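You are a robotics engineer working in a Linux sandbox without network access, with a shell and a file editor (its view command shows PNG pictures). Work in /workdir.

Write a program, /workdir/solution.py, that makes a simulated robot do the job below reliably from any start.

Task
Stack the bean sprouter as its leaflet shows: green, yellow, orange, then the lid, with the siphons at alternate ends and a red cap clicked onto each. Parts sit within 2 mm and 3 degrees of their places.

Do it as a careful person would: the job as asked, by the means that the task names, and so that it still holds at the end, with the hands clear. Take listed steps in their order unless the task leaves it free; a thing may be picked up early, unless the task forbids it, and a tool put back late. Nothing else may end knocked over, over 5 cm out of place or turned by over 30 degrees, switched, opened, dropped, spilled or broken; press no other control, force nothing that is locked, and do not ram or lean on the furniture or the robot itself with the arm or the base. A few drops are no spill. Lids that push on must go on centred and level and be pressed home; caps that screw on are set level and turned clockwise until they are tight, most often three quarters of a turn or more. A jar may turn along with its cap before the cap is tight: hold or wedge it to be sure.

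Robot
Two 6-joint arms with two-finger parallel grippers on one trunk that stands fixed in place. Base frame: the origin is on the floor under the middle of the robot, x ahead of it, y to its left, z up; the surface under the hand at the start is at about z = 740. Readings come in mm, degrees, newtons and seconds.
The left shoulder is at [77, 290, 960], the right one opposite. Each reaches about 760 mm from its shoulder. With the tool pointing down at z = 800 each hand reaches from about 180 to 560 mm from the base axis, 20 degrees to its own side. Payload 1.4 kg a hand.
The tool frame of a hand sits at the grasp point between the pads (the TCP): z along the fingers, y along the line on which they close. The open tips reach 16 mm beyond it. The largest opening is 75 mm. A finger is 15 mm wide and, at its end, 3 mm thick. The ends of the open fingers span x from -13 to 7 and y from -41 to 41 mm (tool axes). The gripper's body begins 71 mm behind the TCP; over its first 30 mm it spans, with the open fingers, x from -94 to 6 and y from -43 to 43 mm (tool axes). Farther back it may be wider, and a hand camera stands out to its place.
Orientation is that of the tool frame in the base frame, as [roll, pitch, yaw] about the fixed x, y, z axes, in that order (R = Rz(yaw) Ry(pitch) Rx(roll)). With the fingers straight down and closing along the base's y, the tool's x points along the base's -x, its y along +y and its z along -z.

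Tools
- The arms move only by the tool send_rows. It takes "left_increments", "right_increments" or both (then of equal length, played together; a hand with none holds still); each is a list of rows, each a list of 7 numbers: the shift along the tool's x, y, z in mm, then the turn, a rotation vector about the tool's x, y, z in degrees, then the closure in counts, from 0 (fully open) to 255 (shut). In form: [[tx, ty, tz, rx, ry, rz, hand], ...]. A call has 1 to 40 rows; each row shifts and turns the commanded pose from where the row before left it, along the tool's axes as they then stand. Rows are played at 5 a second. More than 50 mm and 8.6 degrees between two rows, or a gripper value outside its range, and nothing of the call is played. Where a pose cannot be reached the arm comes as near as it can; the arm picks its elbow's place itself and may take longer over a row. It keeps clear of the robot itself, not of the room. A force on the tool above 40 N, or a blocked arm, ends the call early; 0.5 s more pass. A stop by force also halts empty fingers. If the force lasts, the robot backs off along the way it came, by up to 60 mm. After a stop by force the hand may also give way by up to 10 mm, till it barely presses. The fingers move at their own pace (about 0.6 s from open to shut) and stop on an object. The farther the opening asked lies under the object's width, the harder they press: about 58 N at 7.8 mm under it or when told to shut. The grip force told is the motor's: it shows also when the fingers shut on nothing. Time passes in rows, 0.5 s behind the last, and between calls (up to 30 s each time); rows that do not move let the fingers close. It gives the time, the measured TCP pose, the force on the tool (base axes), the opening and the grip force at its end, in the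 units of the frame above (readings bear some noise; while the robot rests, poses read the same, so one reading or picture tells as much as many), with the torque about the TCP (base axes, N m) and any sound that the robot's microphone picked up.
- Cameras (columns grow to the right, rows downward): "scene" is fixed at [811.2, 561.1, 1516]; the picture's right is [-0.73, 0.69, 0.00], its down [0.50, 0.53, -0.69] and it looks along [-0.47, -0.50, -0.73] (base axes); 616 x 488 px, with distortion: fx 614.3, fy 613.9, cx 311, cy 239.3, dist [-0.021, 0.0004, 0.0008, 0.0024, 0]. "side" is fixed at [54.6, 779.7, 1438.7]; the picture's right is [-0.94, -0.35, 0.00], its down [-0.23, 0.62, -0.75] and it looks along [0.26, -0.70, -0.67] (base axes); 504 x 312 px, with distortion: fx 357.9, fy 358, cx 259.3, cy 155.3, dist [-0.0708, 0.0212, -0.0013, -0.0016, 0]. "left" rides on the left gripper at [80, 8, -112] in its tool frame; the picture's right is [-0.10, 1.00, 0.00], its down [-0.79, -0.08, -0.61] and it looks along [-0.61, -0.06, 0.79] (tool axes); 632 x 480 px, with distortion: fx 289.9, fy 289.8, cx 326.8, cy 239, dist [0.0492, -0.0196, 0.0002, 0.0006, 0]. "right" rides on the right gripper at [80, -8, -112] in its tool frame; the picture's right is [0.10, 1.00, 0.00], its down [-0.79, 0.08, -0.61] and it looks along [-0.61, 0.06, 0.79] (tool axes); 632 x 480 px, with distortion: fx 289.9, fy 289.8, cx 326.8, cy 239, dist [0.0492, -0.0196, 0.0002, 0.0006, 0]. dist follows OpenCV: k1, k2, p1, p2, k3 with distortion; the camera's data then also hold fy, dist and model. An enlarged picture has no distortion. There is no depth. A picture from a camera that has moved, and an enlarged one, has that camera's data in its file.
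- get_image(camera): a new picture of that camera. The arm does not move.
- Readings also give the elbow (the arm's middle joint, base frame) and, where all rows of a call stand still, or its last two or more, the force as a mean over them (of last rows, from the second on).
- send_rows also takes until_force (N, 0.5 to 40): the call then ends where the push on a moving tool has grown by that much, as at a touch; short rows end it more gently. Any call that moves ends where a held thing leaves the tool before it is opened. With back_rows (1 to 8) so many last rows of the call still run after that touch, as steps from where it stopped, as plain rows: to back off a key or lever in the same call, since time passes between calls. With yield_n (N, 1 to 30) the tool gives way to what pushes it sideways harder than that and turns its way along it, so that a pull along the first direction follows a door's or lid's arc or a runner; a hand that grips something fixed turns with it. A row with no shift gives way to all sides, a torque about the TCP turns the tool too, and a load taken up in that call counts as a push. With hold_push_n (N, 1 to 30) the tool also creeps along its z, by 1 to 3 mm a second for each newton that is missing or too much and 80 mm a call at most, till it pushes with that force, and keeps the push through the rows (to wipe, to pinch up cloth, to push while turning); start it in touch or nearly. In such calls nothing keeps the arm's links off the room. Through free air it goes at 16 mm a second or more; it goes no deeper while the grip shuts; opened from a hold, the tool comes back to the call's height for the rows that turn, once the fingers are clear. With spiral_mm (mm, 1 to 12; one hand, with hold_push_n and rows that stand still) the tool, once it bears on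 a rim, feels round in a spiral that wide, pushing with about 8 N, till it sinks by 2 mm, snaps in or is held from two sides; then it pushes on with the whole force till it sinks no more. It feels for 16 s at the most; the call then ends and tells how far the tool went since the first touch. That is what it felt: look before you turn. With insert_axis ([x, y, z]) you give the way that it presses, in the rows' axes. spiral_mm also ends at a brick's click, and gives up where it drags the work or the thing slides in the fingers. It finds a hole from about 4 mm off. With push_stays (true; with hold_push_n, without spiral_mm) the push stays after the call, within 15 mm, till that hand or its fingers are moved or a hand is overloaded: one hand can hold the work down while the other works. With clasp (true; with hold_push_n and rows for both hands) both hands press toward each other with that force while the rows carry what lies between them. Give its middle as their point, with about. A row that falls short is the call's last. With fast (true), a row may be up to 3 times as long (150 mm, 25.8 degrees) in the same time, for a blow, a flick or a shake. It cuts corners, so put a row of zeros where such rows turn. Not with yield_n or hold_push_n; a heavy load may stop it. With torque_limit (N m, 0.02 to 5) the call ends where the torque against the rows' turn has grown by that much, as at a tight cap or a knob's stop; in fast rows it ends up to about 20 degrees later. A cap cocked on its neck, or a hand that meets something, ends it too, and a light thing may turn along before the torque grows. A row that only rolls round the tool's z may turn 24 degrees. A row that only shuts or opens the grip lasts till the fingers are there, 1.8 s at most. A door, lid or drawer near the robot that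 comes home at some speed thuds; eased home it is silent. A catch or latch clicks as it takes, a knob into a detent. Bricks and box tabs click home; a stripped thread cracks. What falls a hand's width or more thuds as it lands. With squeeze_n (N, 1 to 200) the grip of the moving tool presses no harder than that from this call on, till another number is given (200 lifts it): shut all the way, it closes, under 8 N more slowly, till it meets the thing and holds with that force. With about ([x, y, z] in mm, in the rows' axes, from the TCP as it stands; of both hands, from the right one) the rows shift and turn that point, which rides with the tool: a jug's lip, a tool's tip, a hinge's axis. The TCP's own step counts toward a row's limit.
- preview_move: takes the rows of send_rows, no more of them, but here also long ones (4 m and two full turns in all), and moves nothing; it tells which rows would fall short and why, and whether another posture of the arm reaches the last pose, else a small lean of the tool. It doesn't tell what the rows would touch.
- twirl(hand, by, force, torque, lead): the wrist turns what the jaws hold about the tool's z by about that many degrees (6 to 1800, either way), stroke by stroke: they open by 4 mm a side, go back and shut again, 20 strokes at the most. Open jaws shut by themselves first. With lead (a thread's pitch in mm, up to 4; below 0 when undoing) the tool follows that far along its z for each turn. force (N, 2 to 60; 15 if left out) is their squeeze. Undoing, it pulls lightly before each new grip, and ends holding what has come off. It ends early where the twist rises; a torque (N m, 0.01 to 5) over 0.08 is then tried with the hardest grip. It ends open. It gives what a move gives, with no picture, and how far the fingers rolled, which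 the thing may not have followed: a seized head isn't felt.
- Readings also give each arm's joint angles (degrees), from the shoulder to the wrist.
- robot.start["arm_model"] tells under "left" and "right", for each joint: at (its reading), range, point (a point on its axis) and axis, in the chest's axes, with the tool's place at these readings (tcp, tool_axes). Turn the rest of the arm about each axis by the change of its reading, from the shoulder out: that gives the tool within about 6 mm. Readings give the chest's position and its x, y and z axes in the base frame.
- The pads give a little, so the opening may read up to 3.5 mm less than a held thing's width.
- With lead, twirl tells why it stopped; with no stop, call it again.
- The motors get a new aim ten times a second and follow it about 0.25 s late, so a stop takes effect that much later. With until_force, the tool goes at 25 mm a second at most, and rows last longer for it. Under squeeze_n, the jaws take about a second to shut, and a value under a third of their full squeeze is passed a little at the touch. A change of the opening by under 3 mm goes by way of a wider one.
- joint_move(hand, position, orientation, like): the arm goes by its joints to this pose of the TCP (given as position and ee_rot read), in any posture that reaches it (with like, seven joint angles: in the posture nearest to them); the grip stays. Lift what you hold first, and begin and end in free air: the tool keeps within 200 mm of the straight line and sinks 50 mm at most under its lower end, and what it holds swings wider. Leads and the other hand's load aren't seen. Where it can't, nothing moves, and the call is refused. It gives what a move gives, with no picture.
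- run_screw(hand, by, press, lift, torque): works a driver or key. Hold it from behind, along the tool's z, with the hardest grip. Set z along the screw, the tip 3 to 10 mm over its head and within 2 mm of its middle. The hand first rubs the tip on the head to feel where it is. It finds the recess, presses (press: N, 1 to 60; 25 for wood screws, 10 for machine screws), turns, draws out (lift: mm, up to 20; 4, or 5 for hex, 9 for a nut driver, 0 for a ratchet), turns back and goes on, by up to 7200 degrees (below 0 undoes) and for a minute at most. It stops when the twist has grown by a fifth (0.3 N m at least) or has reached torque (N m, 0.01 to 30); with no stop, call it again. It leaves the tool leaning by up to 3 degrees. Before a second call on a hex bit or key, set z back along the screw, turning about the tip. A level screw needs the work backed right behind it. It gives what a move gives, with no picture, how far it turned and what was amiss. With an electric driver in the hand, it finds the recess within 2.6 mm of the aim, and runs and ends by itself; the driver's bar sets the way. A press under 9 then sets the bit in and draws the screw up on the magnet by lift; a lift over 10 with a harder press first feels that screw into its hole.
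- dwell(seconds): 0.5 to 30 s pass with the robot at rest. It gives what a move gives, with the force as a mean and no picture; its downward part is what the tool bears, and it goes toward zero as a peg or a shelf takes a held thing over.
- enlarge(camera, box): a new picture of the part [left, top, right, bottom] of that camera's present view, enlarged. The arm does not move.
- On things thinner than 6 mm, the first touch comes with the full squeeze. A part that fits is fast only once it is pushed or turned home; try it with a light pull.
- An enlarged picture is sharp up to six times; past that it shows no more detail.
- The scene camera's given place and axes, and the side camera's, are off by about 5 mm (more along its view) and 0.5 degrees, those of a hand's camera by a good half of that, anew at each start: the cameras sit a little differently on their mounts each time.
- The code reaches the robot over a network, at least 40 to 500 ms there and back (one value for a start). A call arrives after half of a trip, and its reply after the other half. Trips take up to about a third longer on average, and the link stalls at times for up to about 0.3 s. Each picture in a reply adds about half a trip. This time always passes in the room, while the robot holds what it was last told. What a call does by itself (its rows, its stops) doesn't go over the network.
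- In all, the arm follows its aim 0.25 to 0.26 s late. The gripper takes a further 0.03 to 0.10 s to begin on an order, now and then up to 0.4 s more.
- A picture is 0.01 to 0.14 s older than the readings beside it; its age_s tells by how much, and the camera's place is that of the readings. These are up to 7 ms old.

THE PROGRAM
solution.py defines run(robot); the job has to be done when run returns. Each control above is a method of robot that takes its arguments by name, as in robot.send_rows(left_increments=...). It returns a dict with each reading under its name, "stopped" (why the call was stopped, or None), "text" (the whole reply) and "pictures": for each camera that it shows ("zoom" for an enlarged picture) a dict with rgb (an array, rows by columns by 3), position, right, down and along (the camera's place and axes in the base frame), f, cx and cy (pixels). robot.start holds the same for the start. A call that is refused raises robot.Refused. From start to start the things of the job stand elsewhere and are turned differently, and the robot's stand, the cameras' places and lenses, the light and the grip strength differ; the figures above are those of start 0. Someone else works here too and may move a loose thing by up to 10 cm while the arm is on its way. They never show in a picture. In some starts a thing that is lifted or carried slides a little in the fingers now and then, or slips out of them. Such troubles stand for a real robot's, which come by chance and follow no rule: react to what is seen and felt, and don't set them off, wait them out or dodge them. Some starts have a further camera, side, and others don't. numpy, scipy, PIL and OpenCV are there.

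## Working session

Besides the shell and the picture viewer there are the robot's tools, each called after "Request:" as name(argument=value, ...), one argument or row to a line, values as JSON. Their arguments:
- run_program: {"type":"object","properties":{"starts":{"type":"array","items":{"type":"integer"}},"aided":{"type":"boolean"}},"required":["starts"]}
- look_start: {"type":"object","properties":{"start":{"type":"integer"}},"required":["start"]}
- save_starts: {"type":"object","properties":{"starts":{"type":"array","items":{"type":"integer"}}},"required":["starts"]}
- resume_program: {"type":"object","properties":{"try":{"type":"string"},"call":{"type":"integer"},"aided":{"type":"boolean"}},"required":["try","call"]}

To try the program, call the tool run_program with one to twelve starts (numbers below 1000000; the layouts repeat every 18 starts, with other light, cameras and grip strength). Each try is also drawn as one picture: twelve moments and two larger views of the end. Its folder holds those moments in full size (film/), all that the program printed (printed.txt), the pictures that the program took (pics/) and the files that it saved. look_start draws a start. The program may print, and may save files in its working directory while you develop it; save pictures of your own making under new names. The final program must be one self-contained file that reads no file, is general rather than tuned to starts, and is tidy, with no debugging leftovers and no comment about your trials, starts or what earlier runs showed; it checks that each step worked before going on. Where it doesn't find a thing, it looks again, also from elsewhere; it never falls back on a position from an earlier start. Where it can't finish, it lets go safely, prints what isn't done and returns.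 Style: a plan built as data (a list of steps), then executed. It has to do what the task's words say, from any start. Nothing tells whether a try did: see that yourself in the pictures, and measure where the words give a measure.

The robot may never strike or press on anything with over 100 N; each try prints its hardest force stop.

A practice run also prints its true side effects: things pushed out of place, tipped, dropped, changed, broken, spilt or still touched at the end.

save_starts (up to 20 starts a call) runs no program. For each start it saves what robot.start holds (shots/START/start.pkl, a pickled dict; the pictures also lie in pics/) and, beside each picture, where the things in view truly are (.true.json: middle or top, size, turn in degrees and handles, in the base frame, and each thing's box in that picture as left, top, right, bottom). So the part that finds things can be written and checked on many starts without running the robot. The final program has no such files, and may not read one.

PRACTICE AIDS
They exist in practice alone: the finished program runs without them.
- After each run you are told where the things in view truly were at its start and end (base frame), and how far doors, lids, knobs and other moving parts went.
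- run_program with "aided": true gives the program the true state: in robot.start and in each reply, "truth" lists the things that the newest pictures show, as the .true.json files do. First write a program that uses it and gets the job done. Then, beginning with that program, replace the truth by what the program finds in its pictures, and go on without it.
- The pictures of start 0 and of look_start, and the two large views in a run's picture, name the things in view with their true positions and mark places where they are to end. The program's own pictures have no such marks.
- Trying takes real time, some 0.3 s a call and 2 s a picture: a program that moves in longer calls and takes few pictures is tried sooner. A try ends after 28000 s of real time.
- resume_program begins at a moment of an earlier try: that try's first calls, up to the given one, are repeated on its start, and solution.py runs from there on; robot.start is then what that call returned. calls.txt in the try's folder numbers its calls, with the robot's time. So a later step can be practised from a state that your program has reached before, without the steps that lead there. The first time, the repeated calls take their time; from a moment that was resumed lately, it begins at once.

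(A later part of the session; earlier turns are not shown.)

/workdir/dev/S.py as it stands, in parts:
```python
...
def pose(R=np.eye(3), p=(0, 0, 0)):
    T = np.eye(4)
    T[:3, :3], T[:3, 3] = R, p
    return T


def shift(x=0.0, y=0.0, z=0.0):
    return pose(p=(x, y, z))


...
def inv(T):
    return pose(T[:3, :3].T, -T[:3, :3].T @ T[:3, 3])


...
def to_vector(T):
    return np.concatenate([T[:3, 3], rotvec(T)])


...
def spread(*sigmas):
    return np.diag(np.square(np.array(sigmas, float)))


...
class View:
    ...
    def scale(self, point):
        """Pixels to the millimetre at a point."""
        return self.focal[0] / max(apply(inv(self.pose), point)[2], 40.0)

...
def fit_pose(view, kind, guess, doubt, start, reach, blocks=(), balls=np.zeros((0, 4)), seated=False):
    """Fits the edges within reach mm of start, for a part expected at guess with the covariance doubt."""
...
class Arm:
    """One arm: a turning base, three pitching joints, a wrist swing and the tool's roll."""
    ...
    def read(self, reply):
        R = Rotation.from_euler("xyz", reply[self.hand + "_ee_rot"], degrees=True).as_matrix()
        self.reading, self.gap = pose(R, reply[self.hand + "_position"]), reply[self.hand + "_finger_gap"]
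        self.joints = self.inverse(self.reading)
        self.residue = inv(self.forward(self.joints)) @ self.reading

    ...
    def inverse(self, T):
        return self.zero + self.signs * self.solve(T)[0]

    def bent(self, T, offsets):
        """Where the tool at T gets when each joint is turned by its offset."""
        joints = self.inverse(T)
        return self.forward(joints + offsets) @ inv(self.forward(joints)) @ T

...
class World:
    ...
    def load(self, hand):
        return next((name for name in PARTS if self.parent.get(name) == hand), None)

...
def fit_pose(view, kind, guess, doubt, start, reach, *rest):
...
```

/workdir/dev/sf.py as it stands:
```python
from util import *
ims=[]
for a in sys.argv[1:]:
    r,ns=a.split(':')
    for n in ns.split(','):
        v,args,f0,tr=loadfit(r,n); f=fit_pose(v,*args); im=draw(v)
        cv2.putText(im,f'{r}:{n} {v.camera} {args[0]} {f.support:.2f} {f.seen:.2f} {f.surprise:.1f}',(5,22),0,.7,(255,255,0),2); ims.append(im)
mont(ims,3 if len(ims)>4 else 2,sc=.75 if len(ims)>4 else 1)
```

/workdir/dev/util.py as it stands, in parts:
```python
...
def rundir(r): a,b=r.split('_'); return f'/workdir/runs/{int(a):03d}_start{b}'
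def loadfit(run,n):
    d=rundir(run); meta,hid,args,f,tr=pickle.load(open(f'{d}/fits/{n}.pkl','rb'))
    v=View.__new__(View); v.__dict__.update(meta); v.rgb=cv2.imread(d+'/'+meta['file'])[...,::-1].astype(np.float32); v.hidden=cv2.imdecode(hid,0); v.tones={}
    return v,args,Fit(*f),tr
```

```bash
cd /workdir && W=140 dev/lg 15_1 113 139 'NOTHING'; echo; W=140 dev/lg 15_1 389 414 'NOTHING'; echo;  W=140 dev/lg 15_1 463 486 'fit#'
```

```text
113 rows right 1 [512.6 -20 835.2] F [4.1 3.6 -0.5] gap 14.7 
114 rows right 1 [518.5 -18.4 840.6] F [-4.7 -2.6 -0.2] gap 14.7 
115 rows right 1 [513.9 -21.7 834.2] F [4.4 2 -0.3] gap 14.7 
116 rows right 1 [515.2 -20.1 836] F [-2.3 -0.3 -1.2] gap 14.7 
117 rows right 1 [515.9 -19.4 838.2] F [3.7 2.6 -0.1] gap 14.7 
118 fit#201 right green sup 0.79 seen 0.56 sur 0.9 sc 2.1 d [-0.1 -1.1 0 0 0 -0.1] true [477 -38 800] 13 tilt 0 err [-3.6 -11.3 0.3]
118 fit#202 right green sup 0.79 seen 0.56 sur 0.9 sc 2.1 d [-0.1 -1.1 0 0 0 -0.1] true [477 -38 800] 13 tilt 0 err [-3.6 -11.3 0.3]
119 fit#203 right cap sup 0.94 seen 0.54 sur 0.1 sc 10 d [0 0 0 -0.1 0.1 0] true [520 -28 819] -11 tilt 1 err [-4.8 -10.7 0.1]
120 fit#204 left green sup 0.87 seen 0.87 sur 0.3 sc 2.8 d [0 0 -0.1 0 0 0] true [477 -38 800] 13 tilt 0 err [-3.8 -10.3 0.3]
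121 fit#205 left cap sup 0.81 seen 0.32 sur 1.9 sc 4.7 d [0.7 0.9 0.4 0.4 0 -0.1] true [520 -28 819] -11 tilt 1 err [-3.8 -10.7 0.6]
121 fit#206 left cap sup 0.81 seen 0.32 sur 1.9 sc 4.7 d [0.7 0.9 0.4 0.4 0 -0.1] true [520 -28 819] -11 tilt 1 err [-3.8 -10.7 0.6]
121 miss [0.7 2.1 18.5 0.6 0.1 0]
122 rows right 1 [514.7 -19.8 837.6] F [3.3 2 0.3] gap 14.7 
123 rows right 1 [515 -18.4 839.5] F [-3.3 -2.5 -0.7] gap 14.7 
124 rows right 1 [512.7 -21.6 833.9] F [4 2.8 -0.5] gap 14.7 
125 rows right 1 [514.8 -19.2 837.6] F [2.7 2.4 -0.4] gap 14.7 
126 rows right 1 [512.5 -21.8 834.8] F [5.9 2.7 -0.5] gap 14.7 
127 fit#207 right green sup 0.69 seen 0.56 sur 0.8 sc 2.1 d [0.6 -0.8 0.6 0 -0.1 -0.1] true [477 -38 800] 13 tilt 0 err [-3.1 -11 0.9]
127 fit#208 right green sup 0.70 seen 0.56 sur 0.8 sc 2.1 d [0.6 -0.8 0.6 0 -0.1 -0.1] true [477 -38 800] 13 tilt 0 err [-3.1 -11 0.9]
128 fit#209 right cap sup 0.94 seen 0.54 sur 0.3 sc 10 d [0 0.1 -0.1 0 0 0] true [516 -30 815] -11 tilt 2 err [-4.4 -11.4 0.4]
129 fit#210 left green sup 0.82 seen 0.85 sur 0.3 sc 2.8 d [0 0 0 0 0 0] true [477 -38 800] 13 tilt 0 err [-3.9 -10.4 0.3]
129 fit#211 left green sup 0.82 seen 0.85 sur 0.3 sc 2.8 d [0 0 0 0 0 0] true [477 -38 800] 13 tilt 0 err [-3.9 -10.4 0.3]
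130 fit#212 left cap sup 0.96 seen 0.28 sur 1.4 sc 4.7 d [0.5 0.5 0.5 0.1 0 -0.1] true [516 -30 815] -11 tilt 2 err [-3.7 -11.5 0.9]
130 miss [0 -2.7 14.9 -0.6 0.1 0]
131 rows right 1 [514.5 -19.3 836.5] F [-1.8 -2 0.1] gap 14.7 
132 rows right 1 [514.7 -19.4 837] F [3 2.2 -0.3] gap 14.7 
133 rows right 1 [514.5 -19.4 838.6] F [-3.2 -1.5 -1] gap 14.7 
134 rows right 1 [514.3 -20.8 837.2] F [-3.5 -3.2 -0.7] gap 14.7 
135 rows right 1 [515 -19.9 838.1] F [-3.7 -1.8 -0.6] gap 14.7 
136 fit#213 right green sup 0.76 seen 0.57 sur 1.2 sc 2.1 d [-0.4 -0.4 -0.9 -0.1 0.1 0] true [477 -38 800] 13 tilt 0 err [-4.2 -11 -0.5]
136 fit#214 right green sup 0.75 seen 0.57 sur 1.2 sc 2.1 d [-0.4 -0.4 -0.9 -0.1 0.1 0] true [477 -38 800] 13 tilt 0 err [-4.3 -11 -0.5]
137 fit#215 right cap sup 0.94 seen 0.54 sur 0.3 sc 10 d [0 0 -0.1 0 0 0] true [519 -28 820] -11 tilt 1 err [-3.8 -11.4 -0.2]
138 fit#216 left green sup 0.82 seen 0.87 sur 0.3 sc 2.8 d [-0.1 0 -0.1 0 0 0] true [477 -38 800] 13 tilt 0 err [-4.1 -10.6 0.2]
138 fit#217 left green sup 0.82 seen 0.87 sur 0.3 sc 2.8 d [-0.1 0 -0.1 0 0 0] true [477 -38 800] 13 tilt 0 err [-4.1 -10.6 0.2]
139 fit#218 left cap sup 0.83 seen 0.24 sur 1.7 sc 4.7 d [0.4 0.1 0.6 0.3 0 -0.1] true [519 -28 820] -11 tilt 1 err [-3.5 -11.7 0.4]
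139 fit#219 left cap sup 0.83 seen 0.24 sur 1.7 sc 4.7 d [0.4 0.1 0.6 0.3 0 -0.1] true [519 -28 820] -11 tilt 1 err [-3.5 -11.7 0.4]
139 miss [0.8 1.3 19.3 0.5 0 0]

389 rows right 1 [437.4 -38.3 869.8] F [2.5 1.5 -1.2] gap 14.5 
390 rows right 1 [435.9 -39.2 869] F [2.9 1.8 -0.4] gap 14.5 
391 rows right 1 [436.9 -38.1 871.7] F [-3.6 -1.3 -0.4] gap 14.5 
392 rows right 1 [434.2 -38.8 868.2] F [2.2 1.2 -0.7] gap 14.5 
393 rows right 1 [437.3 -37.1 871.2] F [0.6 -0.1 -0.5] gap 14.5 
394 fit#476 right yellow sup 0.56 seen 0.76 sur 2 sc 1.5 d [-0.4 -2.8 1.2 -0.1 0.1 0.2] true [478 -39 836] -167 tilt 0 err [-7.5 -12 1.3]
394 fit#477 right yellow sup 0.63 seen 0.75 sur 0.8 sc 1.5 d [-0.6 -0.4 0.8 -0.1 0.2 0.1] true [478 -39 836] -167 tilt 0 err [-7 -14.3 0.9]
395 fit#478 right cap sup 0.05 seen 0.64 sur 0.4 sc 8.9 d [-0.7 -0.5 0.5 0.3 -0.4 0] true [438 -47 855] -125 tilt 3 err [-7.9 -13.1 0]
395 fit#479 right cap sup 0.05 seen 0.65 sur 0.2 sc 8.9 d [-0.4 -0.3 0.3 0 0 0] true [438 -47 855] -125 tilt 3 err [-7.8 -13.5 -0.3]
395 fit#480 right cap sup 0.95 seen 0.37 sur 1.1 sc 8.9 d [-3.7 2 0.8 1 -2.1 0] true [438 -47 855] -125 tilt 3 err [-4.1 -11.6 0.3]
396 fit#481 left yellow sup 0.93 seen 0.91 sur 0.5 sc 2.9 d [-0.1 0.1 0 0 -0.1 0] true [478 -39 836] -167 tilt 0 err [-7.3 -14.8 0.1]
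397 fit#482 left cap sup 0.35 seen 0.63 sur 3.7 sc 4.2 d [-0.1 -2.1 2.5 5.4 0.8 -0.1] true [438 -47 855] -125 tilt 3 err [-6.8 -9.9 2.7]
397 fit#483 left cap sup 0.15 seen 0.60 sur 0.8 sc 4.2 d [0 -0.7 1.3 2 0.2 0] true [438 -47 855] -125 tilt 3 err [-5 -11 1.6]
397 fit#484 left cap sup 0.76 seen 0.37 sur 0.9 sc 4.2 d [1.9 -2.5 1 -0.7 1 0] true [438 -47 855] -125 tilt 3 err [-7.2 -12.1 1.4]
397 fit#485 left cap sup 0.74 seen 0.42 sur 0.9 sc 4.2 d [2.2 -2.3 0.9 -0.4 0.7 0] true [438 -47 855] -125 tilt 3 err [-7.2 -12.3 1.3]
397 miss [-3.3 -0.4 20.1 0.5 -0.9 0]
398 rows right 1 [435.8 -40.6 866.8] F [4.8 3 0.2] gap 14.5 
399 rows right 1 [435.7 -41.5 867.1] F [2.3 1.9 0.9] gap 14.5 
400 rows right 1 [437.1 -41 869.1] F [-1.2 -0.9 -1.2] gap 14.5 
401 rows right 1 [435.7 -40.8 868.1] F [4.5 1.9 -0.3] gap 14.5 
402 fit#486 right yellow sup 0.67 seen 0.75 sur 0.6 sc 1.5 d [-0.7 0.2 0.5 0 0.2 -0.1] true [478 -39 836] -167 tilt 0 err [-6.7 -14.9 0.6]
402 fit#487 right yellow sup 0.67 seen 0.75 sur 0.6 sc 1.5 d [-0.7 0.2 0.5 0 0.2 -0.1] true [478 -39 836] -167 tilt 0 err [-6.7 -14.9 0.6]
403 fit#488 right cap sup 0.07 seen 0.46 sur 1.3 sc 8.8 d [-0.1 0 0 -1.1 1.1 0] true [435 -50 851] -125 tilt 4 err [-6.3 -12.4 2.1]
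403 fit#489 right cap sup 0.08 seen 0.53 sur 0.2 sc 8.8 d [0.5 0.4 -0.4 -0.3 0.4 0] true [435 -50 851] -125 tilt 4 err [-6.4 -12.9 1.6]
403 fit#490 right cap sup 0.92 seen 0.37 sur 0.8 sc 8.7 d [-2 2.2 -0.1 2.7 0.2 0] true [435 -50 851] -125 tilt 4 err [-4 -11.4 2]
404 fit#491 left yellow sup 0.95 seen 0.90 sur 0.4 sc 2.9 d [-0.1 0 0 0 -0.1 0] true [478 -39 836] -167 tilt 0 err [-7.3 -14.9 0.1]
405 fit#492 left cap sup 0.13 seen 0.61 sur 0.7 sc 4.1 d [0 0.3 -1.2 -0.9 0.5 0] true [435 -50 851] -125 tilt 4 err [-3.6 -11.8 0.8]
405 fit#493 left cap sup 0.13 seen 0.62 sur 0.7 sc 4.1 d [0 0.3 -1.2 -1.1 0.5 0] true [435 -50 851] -125 tilt 4 err [-3.5 -11.9 0.8]
405 fit#494 left cap sup 0.60 seen 0.65 sur 1 sc 4.1 d [3.1 -2.4 -1.3 -2.4 -0.5 0] true [435 -50 851] -125 tilt 4 err [-7.1 -12.9 0.6]
405 fit#495 left cap sup 0.61 seen 0.70 sur 1 sc 4.1 d [3 -2.4 -1.2 -2 -0.9 0] true [435 -50 851] -125 tilt 4 err [-7.2 -12.7 0.7]
405 miss [-1.6 1.5 16.7 2.5 0.1 0]
406 rows right 1 [434.9 -42.1 869.3] F [-4.5 -1.2 -0.1] gap 14.5 
407 rows right 1 [433.8 -42.4 868] F [-4.5 -1.1 0] gap 14.5 
408 rows right 1 [435.6 -42 867.6] F [-3.3 -1.1 -0.4] gap 14.5 
409 rows right 1 [435.2 -41.9 867.6] F [1 0.7 -0.3] gap 14.5 
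410 rows right 1 [433.2 -40.9 868.9] F [2.5 1.4 0.1] gap 14.5 
411 fit#496 right yellow sup 0.75 seen 0.75 sur 0.8 sc 1.5 d [0.2 -1 0.5 -0.1 0.1 0.1] true [478 -39 836] -167 tilt 0 err [-7.8 -14 0.6]
411 fit#497 right yellow sup 0.76 seen 0.75 sur 0.8 sc 1.5 d [0.2 -1 0.5 -0.1 0.1 0.1] true [478 -39 836] -167 tilt 0 err [-7.8 -14 0.6]
412 fit#498 right cap sup 0.92 seen 0.37 sur 0.2 sc 8.8 d [0 -0.1 0.3 0.3 0.1 0] true [433 -51 852] -125 tilt 6 err [-4.5 -10.8 2.2]
413 fit#499 left yellow sup 0.91 seen 0.91 sur 0.5 sc 2.9 d [-0.1 0 -0.1 0 0 0] true [478 -39 836] -167 tilt 0 err [-7.3 -14.9 0]
414 fit#500 left cap sup 0.15 seen 0.61 sur 0.4 sc 4.1 d [0 0.1 -0.5 -0.3 0.3 0] true [433 -51 852] -125 tilt 6 err [-4.4 -11 1.6]
414 fit#501 left cap sup 0.18 seen 0.61 sur 0.4 sc 4.1 d [0 0.3 -1 -0.9 0.4 0] true [433 -51 852] -125 tilt 6 err [-4.1 -11.2 1.1]
414 fit#502 left cap sup 0.73 seen 0.59 sur 1 sc 4.1 d [3.1 -1.9 -1.1 -2 -1.3 0] true [433 -51 852] -125 tilt 6 err [-7.3 -12.5 1.1]
414 fit#503 left cap sup 0.68 seen 0.41 sur 1.2 sc 4.1 d [2.4 -2.5 -0.5 -1.4 -1.2 0] true [433 -51 852] -125 tilt 6 err [-7.4 -11.4 1.6]
414 miss [3.3 -2.6 16.9 -1.7 -1.7 0]

463 rows right 8 [435.7 -41.2 852.2] F [2.4 -0.7 8.3] gap 14.5 
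467 seat [-3.2 1.6 1.8 0 1.6 0] False
468 rows right 5 [434.6 -40.8 848.6] F [0.9 -5 23.7] gap 14.5 
472 seat [-2.4 -1.5 1.8 3.5 1.4 0] False
473 rows right 1 [435.8 -39.5 846] F [0.4 -2.1 17.2] gap 25.4 
474 rows right 4 [434.5 -41.7 869.9] F [-0.6 -0.8 -1.3] gap 25.5 
475 rows right 1 [435.3 -41.1 870.9] F [-0.4 0.5 -1.3] gap 25.5 
476 rows right 4 [434.4 -41.9 910.4] F [0 0.3 -1.6] gap 25.5 
484 sits cap 1 [0.3 2.2 0] [-41.1 -8.2] true [437 -47 838] -146 tilt 0 err [-6.6 -12.3 0.4] true [477 -38 836] -167 tilt 0 err [-5.6 -13.3 0
```

```bash
cd /workdir/dev && cat > exp.py <<'EOF'
import sys
src=open('/workdir/dev/S.py').read()
open('/workdir/solution.py','w').write(src+'\n'+sys.stdin.read())
EOF
python3 exp.py <<'EOF'
def run(robot):
    arm = Arm(robot.start, "right")
    f = open("exp.txt", "w")
    def go(ds, tag):
        R = arm.reading[:3, :3]; p0 = arm.reading[:3, 3].copy(); q0 = arm.joints
        want = arm.inverse(shift(*np.sum(ds, 0)) @ arm.reading) - q0
        r = robot.send_rows(right_increments=[[*(R.T @ np.array(d, float)).tolist(), 0, 0, 0, 255] for d in ds])
        arm.read(r)
        print(tag, np.sum(ds, 0), "->", arm.reading[:3, 3] - p0, "dq", (100*want).round().astype(int), (100*(arm.joints - q0)).round().astype(int), file=f)
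        return r
    r = go([(0, 0, 5)] * 3, "up"); print(r["text"][:700], file=f)
    for i in range(3): go([(0, 0, 0)], "zero")
    for n in (1, 4):
        for d in (1, 1, 1, -1, -1, -1, 3, -3, 3, -3):
            go([(d / n, 0, 0)] * n, f"n{n}")
    for d in (.3,)*5+(-.3,)*5:
        go([(0, d, 0)], "y")
    p0 = arm.reading[:3, 3].copy(); arm.read(robot.dwell(seconds=3)); print("dwell", arm.reading[:3, 3] - p0, file=f)
EOF
```

```text
(no output)
```

Request:
resume_program(
  try="015_start1",
  call=113,
)

```text
start 1: the program ran to its end; ended at 166 s after 35 calls; force stops 0; side effects: sp cap1 is still touched; picture: runs/016_start1/film.png
truly, at the start (base frame, mm): sprouter drip dish middle [476.0, -39.0, 763.0], turned -167.0 degrees; green seed tray middle [293.0, 165.0, 762.0], turned -97.0 degrees; yellow seed tray middle [440.0, -337.0, 762.0], turned 178.0 degrees; orange seed tray middle [485.0, 204.0, 762.0], turned 108.0 degrees; sprouter lid middle [307.0, -167.0, 756.0], turned -95.0 degrees; siphon cap middle [235.0, 60.0, 750.0], turned -2.0 degrees; siphon cap middle [248.0, -13.0, 750.0], turned 37.0 degrees; siphon cap middle [323.0, 7.0, 750.0], turned -93.0 degrees; cone disc middle [264.0, -475.0, 771.0], turned -90.0 degrees; cone disc middle [354.0, -475.0, 771.0], turned -90.0 degrees; red sealing ring middle [454.0, -470.0, 761.0], turned -90.0 degrees; cone disc middle [264.0, -570.0, 771.0], turned -90.0 degrees; cone disc middle [354.0, -570.0, 771.0], turned -90.0 degrees; drying board middle [364.0, -570.0, 760.0], turned -90.0 degrees; drum hood middle [454.0, -570.0, 777.0], turned -90.0 degrees; white parting disc middle [354.0, -665.0, 781.0], turned -90.0 degrees
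truly, at the end (base frame, mm): sprouter drip dish middle [476.0, -39.0, 763.0], turned -167.0 degrees; green seed tray middle [477.0, -38.0, 800.0], turned 13.0 degrees; yellow seed tray middle [440.0, -337.0, 762.0], turned 178.0 degrees; orange seed tray middle [485.0, 204.0, 762.0], turned 108.0 degrees; sprouter lid middle [307.0, -167.0, 756.0], turned -95.0 degrees; siphon cap middle [235.0, 60.0, 750.0], turned -2.0 degrees; siphon cap middle [518.0, -29.0, 831.0], turned -10.0 degrees; siphon cap middle [323.0, 7.0, 750.0], turned -93.0 degrees; sprouter leaflet middle [695.0, -36.0, 873.0], turned -96.0 degrees
```

```bash
cd /workdir && sed -E 's/  +/ /g; s/\[ /[/g' runs/016_start1/exp.txt
```

```text
up [0 0 15] -> [2.4 -0.1 14.4] dq [0 -72 -213 285 0 0] [-13 -57 -217 235 2 -4]
time_s: 120.0
left_position: [404.8, 149.1, 1014.0]
left_ee_rot: [-175.8, 40.2, 110.3]
left_ft_force: [0.2, -0.4, 0.0]
left_wrist_torque: [0.04, -0.02, -0.01]
left_finger_gap: 18.5
left_gripper_force: 0.0
left_joint angles: [13.3, 9.1, 0.0, 90.7, 59.0, 54.8, -51.2]
left_elbow: [119.9, 286.4, 1218.7]
right_position: [515.1, -19.9, 849.6]
right_ee_rot: [176.1, 23.4, -154.4]
right_ft_force: [0.2, 0.3, -1.2]
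right_wrist_torque: [0.0, -0.01, -0.01]
right_finger_gap: 14.6
right_gripper_force: 53.8
right_joint angles: [30.6, 52.2, 0.0, 59.5, 44.7, 88.1, 4.6]
right_elbow: [252.7, -184.2, 1120.9]
right joints allow a turn about the tool's z of: [110.0, -120.0]
chest position: [-0.1, 0.0, 960.0]
chest
zero [0 0 0] -> [0.1 0. 0.1] dq [0 0 0 0 0 0] [0 2 -5 3 4 9]
zero [0 0 0] -> [0.1 0. 0.2] dq [0 0 0 0 0 0] [-1 2 -8 6 0 -1]
zero [0 0 0] -> [0. 0. 0.1] dq [0 0 0 0 0 0] [0 0 -2 2 0 0]
n1 [1. 0. 0.] -> [1.5 0.8 2.7] dq [-6 26 -48 22 -2 -5] [-3 4 -61 27 -9 -4]
n1 [1. 0. 0.] -> [0.4 -0.3 1.2] dq [-6 26 -48 22 -2 -5] [-5 -11 -5 6 -1 -5]
n1 [1. 0. 0.] -> [1.7 -0.4 -1.1] dq [-6 26 -48 22 -2 -5] [-14 55 -79 34 -6 -12]
n1 [-1. 0. 0.] -> [-2.2 -0.7 -2. ] dq [6 -27 49 -22 2 5] [7 -11 57 -5 6 -1]
n1 [-1. 0. 0.] -> [-2.1 -0.2 -1.3] dq [6 -26 48 -22 2 5] [9 -16 53 -7 1 9]
n1 [-1. 0. 0.] -> [0. 0. 0.1] dq [6 -26 48 -22 2 5] [0 0 -2 2 0 0]
n1 [3. 0. 0.] -> [2.8 0.9 2.8] dq [-17 79 -146 67 -7 -16] [-6 3 -57 -6 3 -7]
n1 [-3. 0. 0.] -> [-3.4 -1. -3. ] dq [17 -78 143 -66 7 16] [8 -19 90 -12 -6 0]
n1 [3. 0. 0.] -> [5.6 1.6 3.6] dq [-17 79 -145 67 -7 -16] [-14 60 -175 35 5 -6]
n1 [-3. 0. 0.] -> [-4.8 -1.5 -3.8] dq [17 -79 146 -67 7 16] [13 -36 135 -19 5 6]
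n4 [1. 0. 0.] -> [1. 0.7 1.8] dq [-6 26 -48 22 -2 -5] [-1 -8 -20 -3 -8 -2]
n4 [1. 0. 0.] -> [0.7 -0.2 0.2] dq [-6 26 -48 22 -2 -5] [-6 2 -7 -5 -1 -6]
n4 [1. 0. 0.] -> [2.3 0.4 1.6] dq [-6 26 -49 22 -2 -5] [-8 23 -73 20 3 1]
n4 [-1. 0. 0.] -> [-0.8 0.5 -0.2] dq [6 -27 49 -22 2 5] [9 0 3 7 3 9]
n4 [-1. 0. 0.] -> [-1.4 -1.3 -2.4] dq [6 -27 49 -22 2 5] [-6 1 44 -5 -5 -4]
n4 [-1. 0. 0.] -> [-1.9 -0.1 -0.2] dq [6 -26 48 -22 2 5] [12 -25 46 0 9 3]
n4 [3. 0. 0.] -> [4.1 1.3 3.3] dq [-17 80 -147 67 -7 -16] [-11 16 -87 -9 -4 -4]
n4 [-3. 0. 0.] -> [-4. -1.2 -3.2] dq [17 -79 144 -66 7 16] [12 -12 78 15 4 4]
n4 [3. 0. 0.] -> [3.7 0.6 3.6] dq [-17 80 -147 68 -7 -16] [-16 6 -78 1 -7 -8]
n4 [-3. 0. 0.] -> [-5.3 -0.9 -4.2] dq [17 -79 144 -66 7 16] [22 -37 146 -29 4 4]
y [0. 0.3 0. ] -> [-0.1 0. 0. ] dq [3 5 -8 4 1 3] [1 -3 5 -2 0 1]
y [0. 0.3 0. ] -> [0. 0. 0.] dq [3 5 -8 4 1 3] [0 0 0 0 0 0]
y [0. 0.3 0. ] -> [0. 0. 0.1] dq [3 5 -8 4 1 3] [0 0 -2 2 0 0]
y [0. 0.3 0. ] -> [1.8 1.4 2.4] dq [3 5 -8 4 1 3] [1 -3 -39 -9 -6 0]
y [0. 0.3 0. ] -> [0. 0.1 0.1] dq [3 5 -8 4 1 3] [1 1 -4 3 0 1]
y [0. -0.3 0. ] -> [0.1 0. 0.1] dq [-3 -5 8 -4 -1 -3] [-1 2 -6 4 0 -1]
y [0. -0.3 0. ] -> [0. 0. 0.] dq [-3 -5 8 -4 -1 -3] [0 0 0 0 0 0]
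y [0. -0.3 0. ] -> [-0.3 -0.3 -0.5] dq [-3 -5 8 -4 -1 -3] [-1 2 6 2 -1 -1]
y [0. -0.3 0. ] -> [-0.4 -0.8 -1. ] dq [-3 -5 8 -4 -1 -3] [-6 5 9 5 0 5]
y [0. -0.3 0. ] -> [0.1 -0.1 0. ] dq [-3 -5 8 -4 -1 -3] [2 2 -4 3 11 2]
dwell [-0.1 -0.1 0.1]
```

```bash
cd /workdir/dev && python3 exp.py <<'EOF'
def run(robot):
    arm = Arm(robot.start, "right")
    f = open("exp.txt", "w")
    rng = np.random.default_rng(0)
    def go(poses, **kw):
        rows = [[*to_vector(inv(a) @ b).round(4).tolist(), 255] for a, b in zip([arm.reading] + poses, poses)]
        arm.read(robot.send_rows(right_increments=rows, **kw))
        return arm.reading[:3, 3] - poses[-1][:3, 3]
    base = shift(z=18) @ arm.reading
    def path(T, hs, bias, deep=0):
        s = np.sign(arm.inverse(shift(z=20) @ T) - arm.inverse(T) + (1, 0, 0, 0, 1, 1))
        return [shift(z=hs[0]/2) @ T] + [arm.bent(shift(z=h) @ T, s * b) for h, b in zip(hs, bias)]
    for tag, hs, bias in (("plain", (20, 20, 15, 10, 5, 0), (0,) * 6),
                          ("bias", (20, 20, 15, 10, 5, 0), (1, 1, .5, 0, 0, 0)),
                          ("biasfast", (27, 27, 18, 9, 0), (1.2, 1.2, .6, 0, 0)),
                          ("biasslow", (15, 15, 12, 9, 6, 3, 0), (1.2, 1.2, .6, 0, 0, 0, 0)),
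                          ("biasend", (15, 15, 10, 5, 0), (1.2, 1.2, .8, .4, 0))):
        go(path(base, hs, bias))
        E = np.array([go(path(shift(*rng.uniform(-2, 2, 2)) @ base, hs, bias)) for _ in range(8)])
        print(tag, "rms", np.sqrt((E ** 2).mean(0)).round(2).tolist(), "max", abs(E).max(0), file=f)
        C, D = [], []
        for _ in range(3):
            C.append(go([shift(z=-4) @ arm.reading]))
            go(path(base, hs, bias)); go(path(base, hs, bias))
            D.append(go(path(base, hs + (-4,), bias + (0,))))
            go(path(base, hs, bias)); go(path(base, hs, bias))
        print("  continue", *C, "\n  through", *D, file=f)
EOF
```

```text
(no output)
```

Request:
resume_program(
  try="015_start1",
  call=113,
)

```text
start 1: the program ran to its end; ended at 408 s after 135 calls; force stops 0; side effects: sp cap1 is still touched; picture: runs/017_start1/film.png
truly, at the start (base frame, mm): sprouter drip dish middle [476.0, -39.0, 763.0], turned -167.0 degrees; green seed tray middle [293.0, 165.0, 762.0], turned -97.0 degrees; yellow seed tray middle [440.0, -337.0, 762.0], turned 178.0 degrees; orange seed tray middle [485.0, 204.0, 762.0], turned 108.0 degrees; sprouter lid middle [307.0, -167.0, 756.0], turned -95.0 degrees; siphon cap middle [235.0, 60.0, 750.0], turned -2.0 degrees; siphon cap middle [248.0, -13.0, 750.0], turned 37.0 degrees; siphon cap middle [323.0, 7.0, 750.0], turned -93.0 degrees; cone disc middle [264.0, -475.0, 771.0], turned -90.0 degrees; cone disc middle [354.0, -475.0, 771.0], turned -90.0 degrees; red sealing ring middle [454.0, -470.0, 761.0], turned -90.0 degrees; cone disc middle [264.0, -570.0, 771.0], turned -90.0 degrees; cone disc middle [354.0, -570.0, 771.0], turned -90.0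 degrees; drying board middle [364.0, -570.0, 760.0], turned -90.0 degrees; drum hood middle [454.0, -570.0, 777.0], turned -90.0 degrees; white parting disc middle [354.0, -665.0, 781.0], turned -90.0 degrees
truly, at the end (base frame, mm): sprouter drip dish middle [476.0, -39.0, 763.0], turned -167.0 degrees; green seed tray middle [477.0, -38.0, 800.0], turned 13.0 degrees; yellow seed tray middle [440.0, -337.0, 762.0], turned 178.0 degrees; orange seed tray middle [485.0, 204.0, 762.0], turned 108.0 degrees; sprouter lid middle [307.0, -167.0, 756.0], turned -95.0 degrees; siphon cap middle [235.0, 60.0, 750.0], turned -2.0 degrees; siphon cap middle [517.0, -28.0, 835.0], turned -10.0 degrees; siphon cap middle [323.0, 7.0, 750.0], turned -93.0 degrees; sprouter leaflet middle [695.0, -36.0, 873.0], turned -96.0 degrees
```

```bash
cd /workdir && sed -E 's/  +/ /g; s/\[ /[/g' runs/017_start1/exp.txt
```

```text
plain rms [0.66, 0.61, 1.4] max [0.9 1.3 3. ]
 continue [-0.5 -0.7 -1.2] [0.1 0.2 0.3] [0.6 0.1 1.5] 
 through [-2. -1. -1.3] [2.1 -0.1 1.4] [-0.8 -0.2 -2.2]
bias rms [0.57, 0.37, 0.68] max [1. 0.7 1. ]
 continue [-0.7 0.2 -0.8] [-1.5 -1.3 -3.2] [0.8 0.1 0.9] 
 through [-0.1 0.9 0.1] [-0.7 -0.1 0. ] [-1.6 0.1 -0.2]
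biasfast rms [1.07, 0.83, 1.12] max [1.9 1.8 1.7]
 continue [-1. 0.3 -1.1] [-0.5 0.7 0. ] [-0.7 0.2 0.6] 
 through [1.3 -1.2 -0.1] [0.4 -0. 0.1] [0.7 -1. 0.3]
biasslow rms [0.64, 0.51, 0.63] max [1.5 0.9 1.2]
 continue [0.8 0.3 1.7] [1.3 0.7 0.2] [-0.1 -0.5 0.2] 
 through [0.1 0.3 0.8] [-0.7 -0. -0.8] [0.3 -0.2 -0.8]
biasend rms [0.84, 1.19, 0.91] max [1.8 2. 1.4]
 continue [-0.2 0.1 -0.5] [0.2 -0.2 -0.2] [0.6 -0.6 -0.2] 
 through [1. -1.1 0.1] [0.1 -0. 0.7] [2.4 0.3 -0.2]
```

```bash
cd /workdir/dev && python3 exp.py <<'EOF'
def run(robot):
    arm = Arm(robot.start, "right")
    f = open("exp.txt", "w")
    rng = np.random.default_rng(0)
    def go(poses, **kw):
        rows = [[*to_vector(inv(a) @ b).round(4).tolist(), 255] for a, b in zip([arm.reading] + poses, poses)]
        r = robot.send_rows(right_increments=rows, **kw); arm.read(r)
        return r
    def tr(r): return [(t['centre'], t.get('tilt')) for t in r['truth'] if t['name'] in ('siphon cap', 'green seed tray') and t['centre'][2] > 790]
    base = shift(0.8, 0.25, -3.1) @ arm.reading
    def path(T, hs=(15, 15, 12, 9, 6, 3, 0), bias=(1.2, 1.2, .6, 0, 0, 0, 0)):
        s = np.sign(arm.inverse(shift(z=20) @ T) - arm.inverse(T) + (1, 0, 0, 0, 1, 1))
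        return [shift(z=8) @ arm.reading, shift(z=15) @ arm.reading] + [arm.bent(shift(z=h) @ T, s * b) for h, b in zip(hs, bias)]
    rel = lambda: arm.reading[:3, 3] - base[:3, 3]
    for rad in (0, 1.2, 2.2):
        for a in range(0, 360, 60 if rad else 180):
            go(path(shift(rad * math.cos(math.radians(a)), rad * math.sin(math.radians(a)), 2) @ base))
            go(path(shift(rad * math.cos(math.radians(a)), rad * math.sin(math.radians(a)), 2) @ base))
            h = rel()
            r = go([shift(z=-(h[2] + 5) * k / 3) @ arm.reading for k in (1, 2, 3)])
            print(h, rel(), "Fz", r["right_ft_force"][2], tr(r), r.get("heard") or "", file=f)
    go(path(shift(2.2, -2.2, 2) @ base)); go(path(shift(2.2, -2.2, 2) @ base)); print(rel(), file=f)
    r = robot.send_rows(right_increments=[[0] * 6 + [255]] * 2, hold_push_n=10, spiral_mm=5, insert_axis=(-arm.reading[2, :3]).tolist()); arm.read(r)
    print(rel(), r["time_s"], r["stopped"], r.get("heard"), tr(r), [l for l in r["text"].split("\n") if not l.startswith(("left", "right", "chest", "truth"))][:4], file=f)
    r = robot.send_rows(right_increments=[[0] * 6 + [170]]); print(tr(r), file=f)
EOF
```

```text
(no output)
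```

Request:
resume_program(
  try="015_start1",
  call=215,
  aided=true,
)

```text
start 1: the program ran to its end; ended at 332 s after 46 calls; force stops 0; side effects: none; picture: runs/018_start1/film.png
truly, at the start (base frame, mm): sprouter drip dish middle [476.0, -39.0, 763.0], turned -167.0 degrees; green seed tray middle [293.0, 165.0, 762.0], turned -97.0 degrees; yellow seed tray middle [440.0, -337.0, 762.0], turned 178.0 degrees; orange seed tray middle [485.0, 204.0, 762.0], turned 108.0 degrees; sprouter lid middle [307.0, -167.0, 756.0], turned -95.0 degrees; siphon cap middle [235.0, 60.0, 750.0], turned -2.0 degrees; siphon cap middle [248.0, -13.0, 750.0], turned 37.0 degrees; siphon cap middle [323.0, 7.0, 750.0], turned -93.0 degrees; cone disc middle [264.0, -475.0, 771.0], turned -90.0 degrees; cone disc middle [354.0, -475.0, 771.0], turned -90.0 degrees; red sealing ring middle [454.0, -470.0, 761.0], turned -90.0 degrees; cone disc middle [264.0, -570.0, 771.0], turned -90.0 degrees; cone disc middle [354.0, -570.0, 771.0], turned -90.0 degrees; drying board middle [364.0, -570.0, 760.0], turned -90.0 degrees; drum hood middle [454.0, -570.0, 777.0], turned -90.0 degrees; white parting disc middle [354.0, -665.0, 781.0], turned -90.0 degrees
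truly, at the end (base frame, mm): sprouter drip dish middle [476.0, -39.0, 763.0], turned -167.0 degrees; green seed tray middle [477.0, -39.0, 800.0], turned 13.0 degrees; yellow seed tray middle [440.0, -337.0, 762.0], turned 178.0 degrees; orange seed tray middle [485.0, 204.0, 762.0], turned 108.0 degrees; sprouter lid middle [307.0, -167.0, 756.0], turned -95.0 degrees; siphon cap middle [235.0, 60.0, 750.0], turned -2.0 degrees; siphon cap middle [533.0, -28.0, 798.0], turned -89.0 degrees; siphon cap middle [323.0, 7.0, 750.0], turned -93.0 degrees; sprouter leaflet middle [695.0, -36.0, 873.0], turned -96.0 degrees; red sealing ring middle [454.0, -470.0, 761.0], turned -90.0 degrees
```

```bash
cd /workdir && sed -E 's/  +/ /g; s/\[ /[/g; s/\.0([],)])/\1/g' runs/018_start1/exp.txt | cut -c1-700
```

```text
[0. -1.6 2. ] [1.3 -0.9 -2. ] Fz 5.4 [([476, -39, 800], 0), ([519, -29, 814], 2)] 
[0.4 -0.9 1.9] [0.7 -0.5 -5.8] Fz 1.0 [([477, -39, 800], 0), ([518, -29, 809], 2)] 
[2.3 -0.1 1.1] [1.2 -0.5 -5.1] Fz 1.4 [([477, -38, 800], 0), ([519, -28, 810], 2)] 
[1.1 0.3 2.3] [0.2 0.6 -4.6] Fz 1.5 [([477, -38, 800], 0), ([518, -28, 811], 1)] 
[0.1 0.9 1.8] [0. 1.2 -2.3] Fz 5.5 [([477, -38, 800], 0), ([518, -27, 814], 2)] 
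[-1.3 -0.5 1.9] [-1.5 -0.5 -1.7] Fz 7.5 [([477, -38, 800], 0), ([516, -28, 814], 2)] 
[-0.4 -2.1 2.4] [-0.5 -0.9 -3.1] Fz 0.5 [([477, -39, 800], 0), ([517, -29, 812], 1)] 
[0.4 -0.4 1.4] [1. -1.4 -4.7] Fz 1.1 [([477, -39, 800], 0), ([518, -29, 811], 2)] 
[2.7 0.4 2. ] [1.8 0.8 -1.8] Fz 5.6 [([476, -39, 800], 0), ([520, -28, 814], 1)] 
[1.8 1.6 1.6] [1.3 1.5 -1.7] Fz 5.7 [([477, -39, 800], 0), ([519, -27, 814], 1)] 
[-1.8 2.9 2.2] [-1.7 2.8 -1.8] Fz 8.2 [([477, -39, 800], 0), ([516, -25, 814], 2)] 
[-1.1 -0.2 2. ] [-0.5 -0.1 -4.4] Fz 0.8 [([476, -38, 800], 0), ([517, -28, 811], 2)] 
[-0.5 -2.2 1.8] [0. -1.1 -4.5] Fz 0.4 [([477, -39, 800], 0), ([518, -29, 811], 1)] 
[1.7 -0.9 2.6] [0.7 -1.2 -5.1] Fz 0.4 [([477, -39, 800], 0), ([518, -29, 810], 2)] 
[2.6 -2.1 4. ]
[-0.6 -3.7 -1.5] 329.2 None None [([477, -39, 800], 0), ([521, -31, 814], 4)] ['time_s: 329.2', 'the right tool went since the first touch: [-0.6, -1.8, -0.1]']
[([477, -39, 800], 0), ([533, -28, 798], 89)]
```

```bash
cd /workdir && python3 dev/sf.py 15_1:496,498,499,502
```

```text
(no output)
```

View /workdir/pics/a.png

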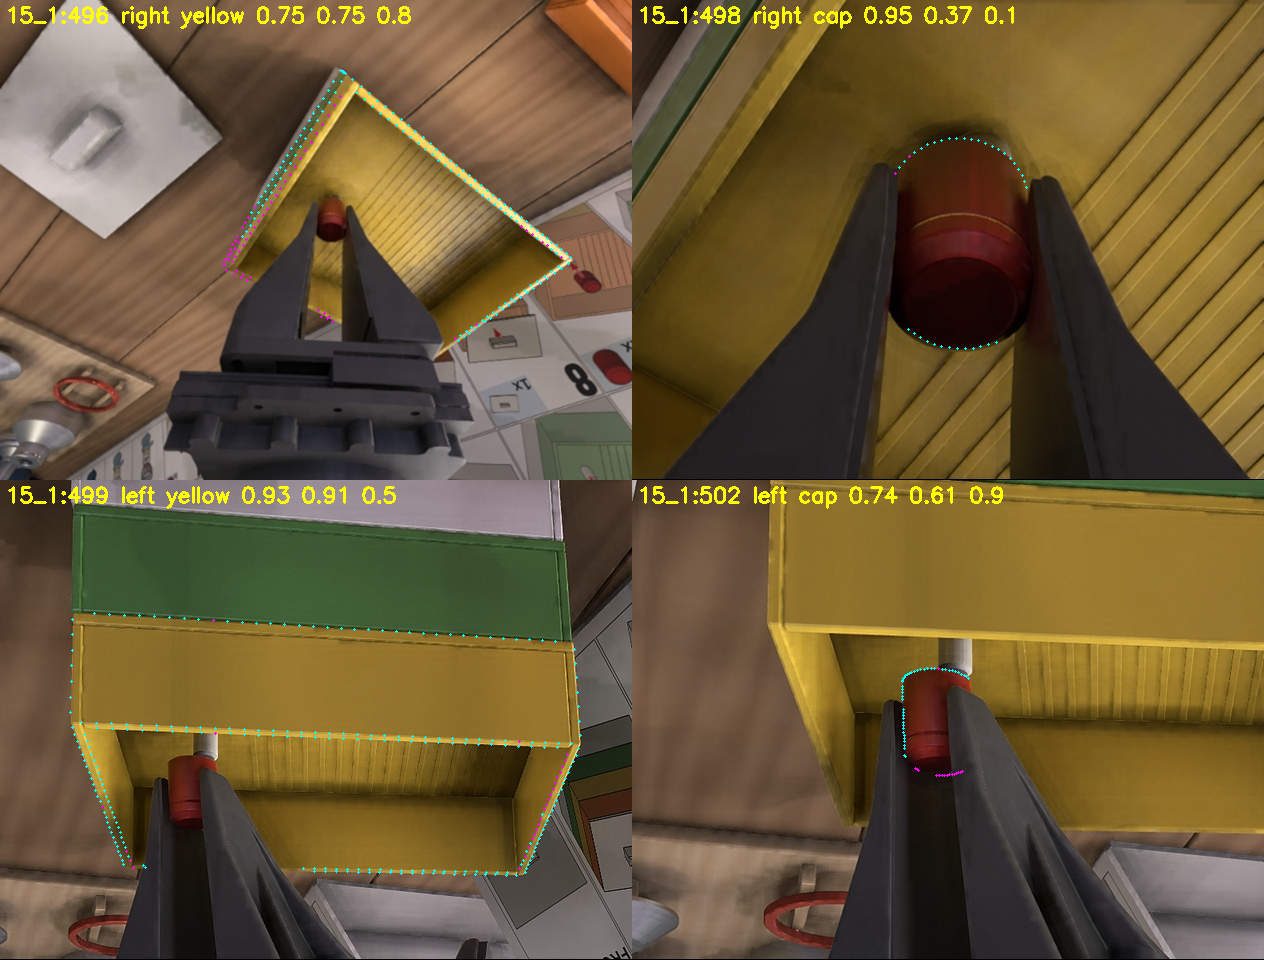

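```bash
cd /workdir/dev && cat > free.py <<'EOF'
from util import *
import os
r,cam,a,b=sys.argv[1],sys.argv[2],int(sys.argv[3]),int(sys.argv[4]); last=None; k=0
for n in range(a,b):
    meta,hid,args,f,tr=pickle.load(open(rundir(r)+f'/fits/{n}.pkl','rb'))
    if args[0] in('cap','fingers') or f[3]<0.5 or meta['camera']!=cam or (meta['file'],args[0])==last: continue
    last=(meta['file'],args[0])
    v,args,f0,tr=loadfit(r,n)
    if v.scale(f0.pose[:3,3])<1.2: continue
    k+=1
    if k%int(sys.argv[5]): continue
    kind,guess,doubt,st,reach,*rest=args
    f=max((fit_pose(v,kind,guess,doubt+spread(4,4,4,3,3,3),guess,w,*rest) for w in (12,5)),key=lambda f:f.support)
    print(n,kind,f'{f0.support:.2f} {f.support:.2f} seen {f.seen:.2f}',to_vector(inv(guess)@f.pose).round(1),np.sqrt(np.diag(doubt)).round(1))
EOF
python3 free.py 15_1 right 100 500 3 | sed -E 's/  +/ /g'
```

```text
115 green 0.73 0.77 seen 0.88 [ 0.5 2.9 -0. -1. 0.4 -0.4] [0.8 1.2 1.8 0.5 0.4 0.3]
135 green 0.66 0.84 seen 0.93 [ 0.9 3.1 -2.5 0.3 0.4 0.1] [0.5 0.5 0.7 0.3 0.3 0.2]
185 green 0.79 0.90 seen 0.59 [ 1.2 -5.3 -4.1 -0.2 -0.5 -0.6] [3.8 3.7 3.1 0.6 0.8 0.8]
207 green 0.69 0.85 seen 0.55 [-1.1 -0.5 0.2 0.9 -0.8 -0.5] [1.3 1.6 1.1 0.4 0.3 0.3]
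226 green 0.71 0.90 seen 0.55 [-1. 0.3 0.5 0.7 -0.8 -0.3] [1.1 1.3 1. 0.3 0.3 0.3]
244 green 0.75 0.88 seen 0.55 [-1.1 -0.1 -0.7 0.6 -0.5 -0.4] [1. 1.2 0.8 0.3 0.3 0.3]
262 green 0.77 0.87 seen 0.56 [-1.3 -0.2 -0.5 0.5 -0.5 -0.4] [1.2 1.4 1. 0.3 0.3 0.3]
292 yellow 0.84 0.87 seen 0.90 [ 3.5 6.9 -1.5 0.4 0. -0.1] [3.6 2.8 2.1 0.5 0.6 0.5]
298 yellow 0.76 0.79 seen 0.54 [ 0.2 -0.6 1.3 0.5 0.3 -0.1] [1.7 1.6 0.7 1. 1. 1.5]
318 yellow 0.75 0.82 seen 0.55 [ 0.1 0.5 0.6 0.5 0.1 -0.1] [0.3 0.4 0.5 0.4 0.3 0.2]
349 yellow 0.79 0.77 seen 0.60 [-0. -0.5 -0.7 -1.6 -0.3 0.3] [0.8 0.8 1.1 1.1 1. 0.7]
401 yellow 0.56 0.62 seen 0.80 [ 5.5 1.9 -0.2 2.8 -0.3 -0.2] [3.4 3.2 2.9 0.6 0.7 0.7]
425 yellow 0.51 0.55 seen 0.76 [ 3.9 -0.4 1.9 1.5 0.1 -0.1] [1.1 1.3 1. 0.4 0.3 0.3]
452 yellow 0.72 0.55 seen 0.76 [ 1.1 -3.4 2.6 1.9 0.3 0.1] [1.1 1.5 1. 0.3 0.3 0.3]
476 yellow 0.56 0.58 seen 0.76 [-0.2 -1.5 0.2 1.5 -0.3 -0.1] [1.4 1.7 1.2 0.4 0.3 0.3]
```

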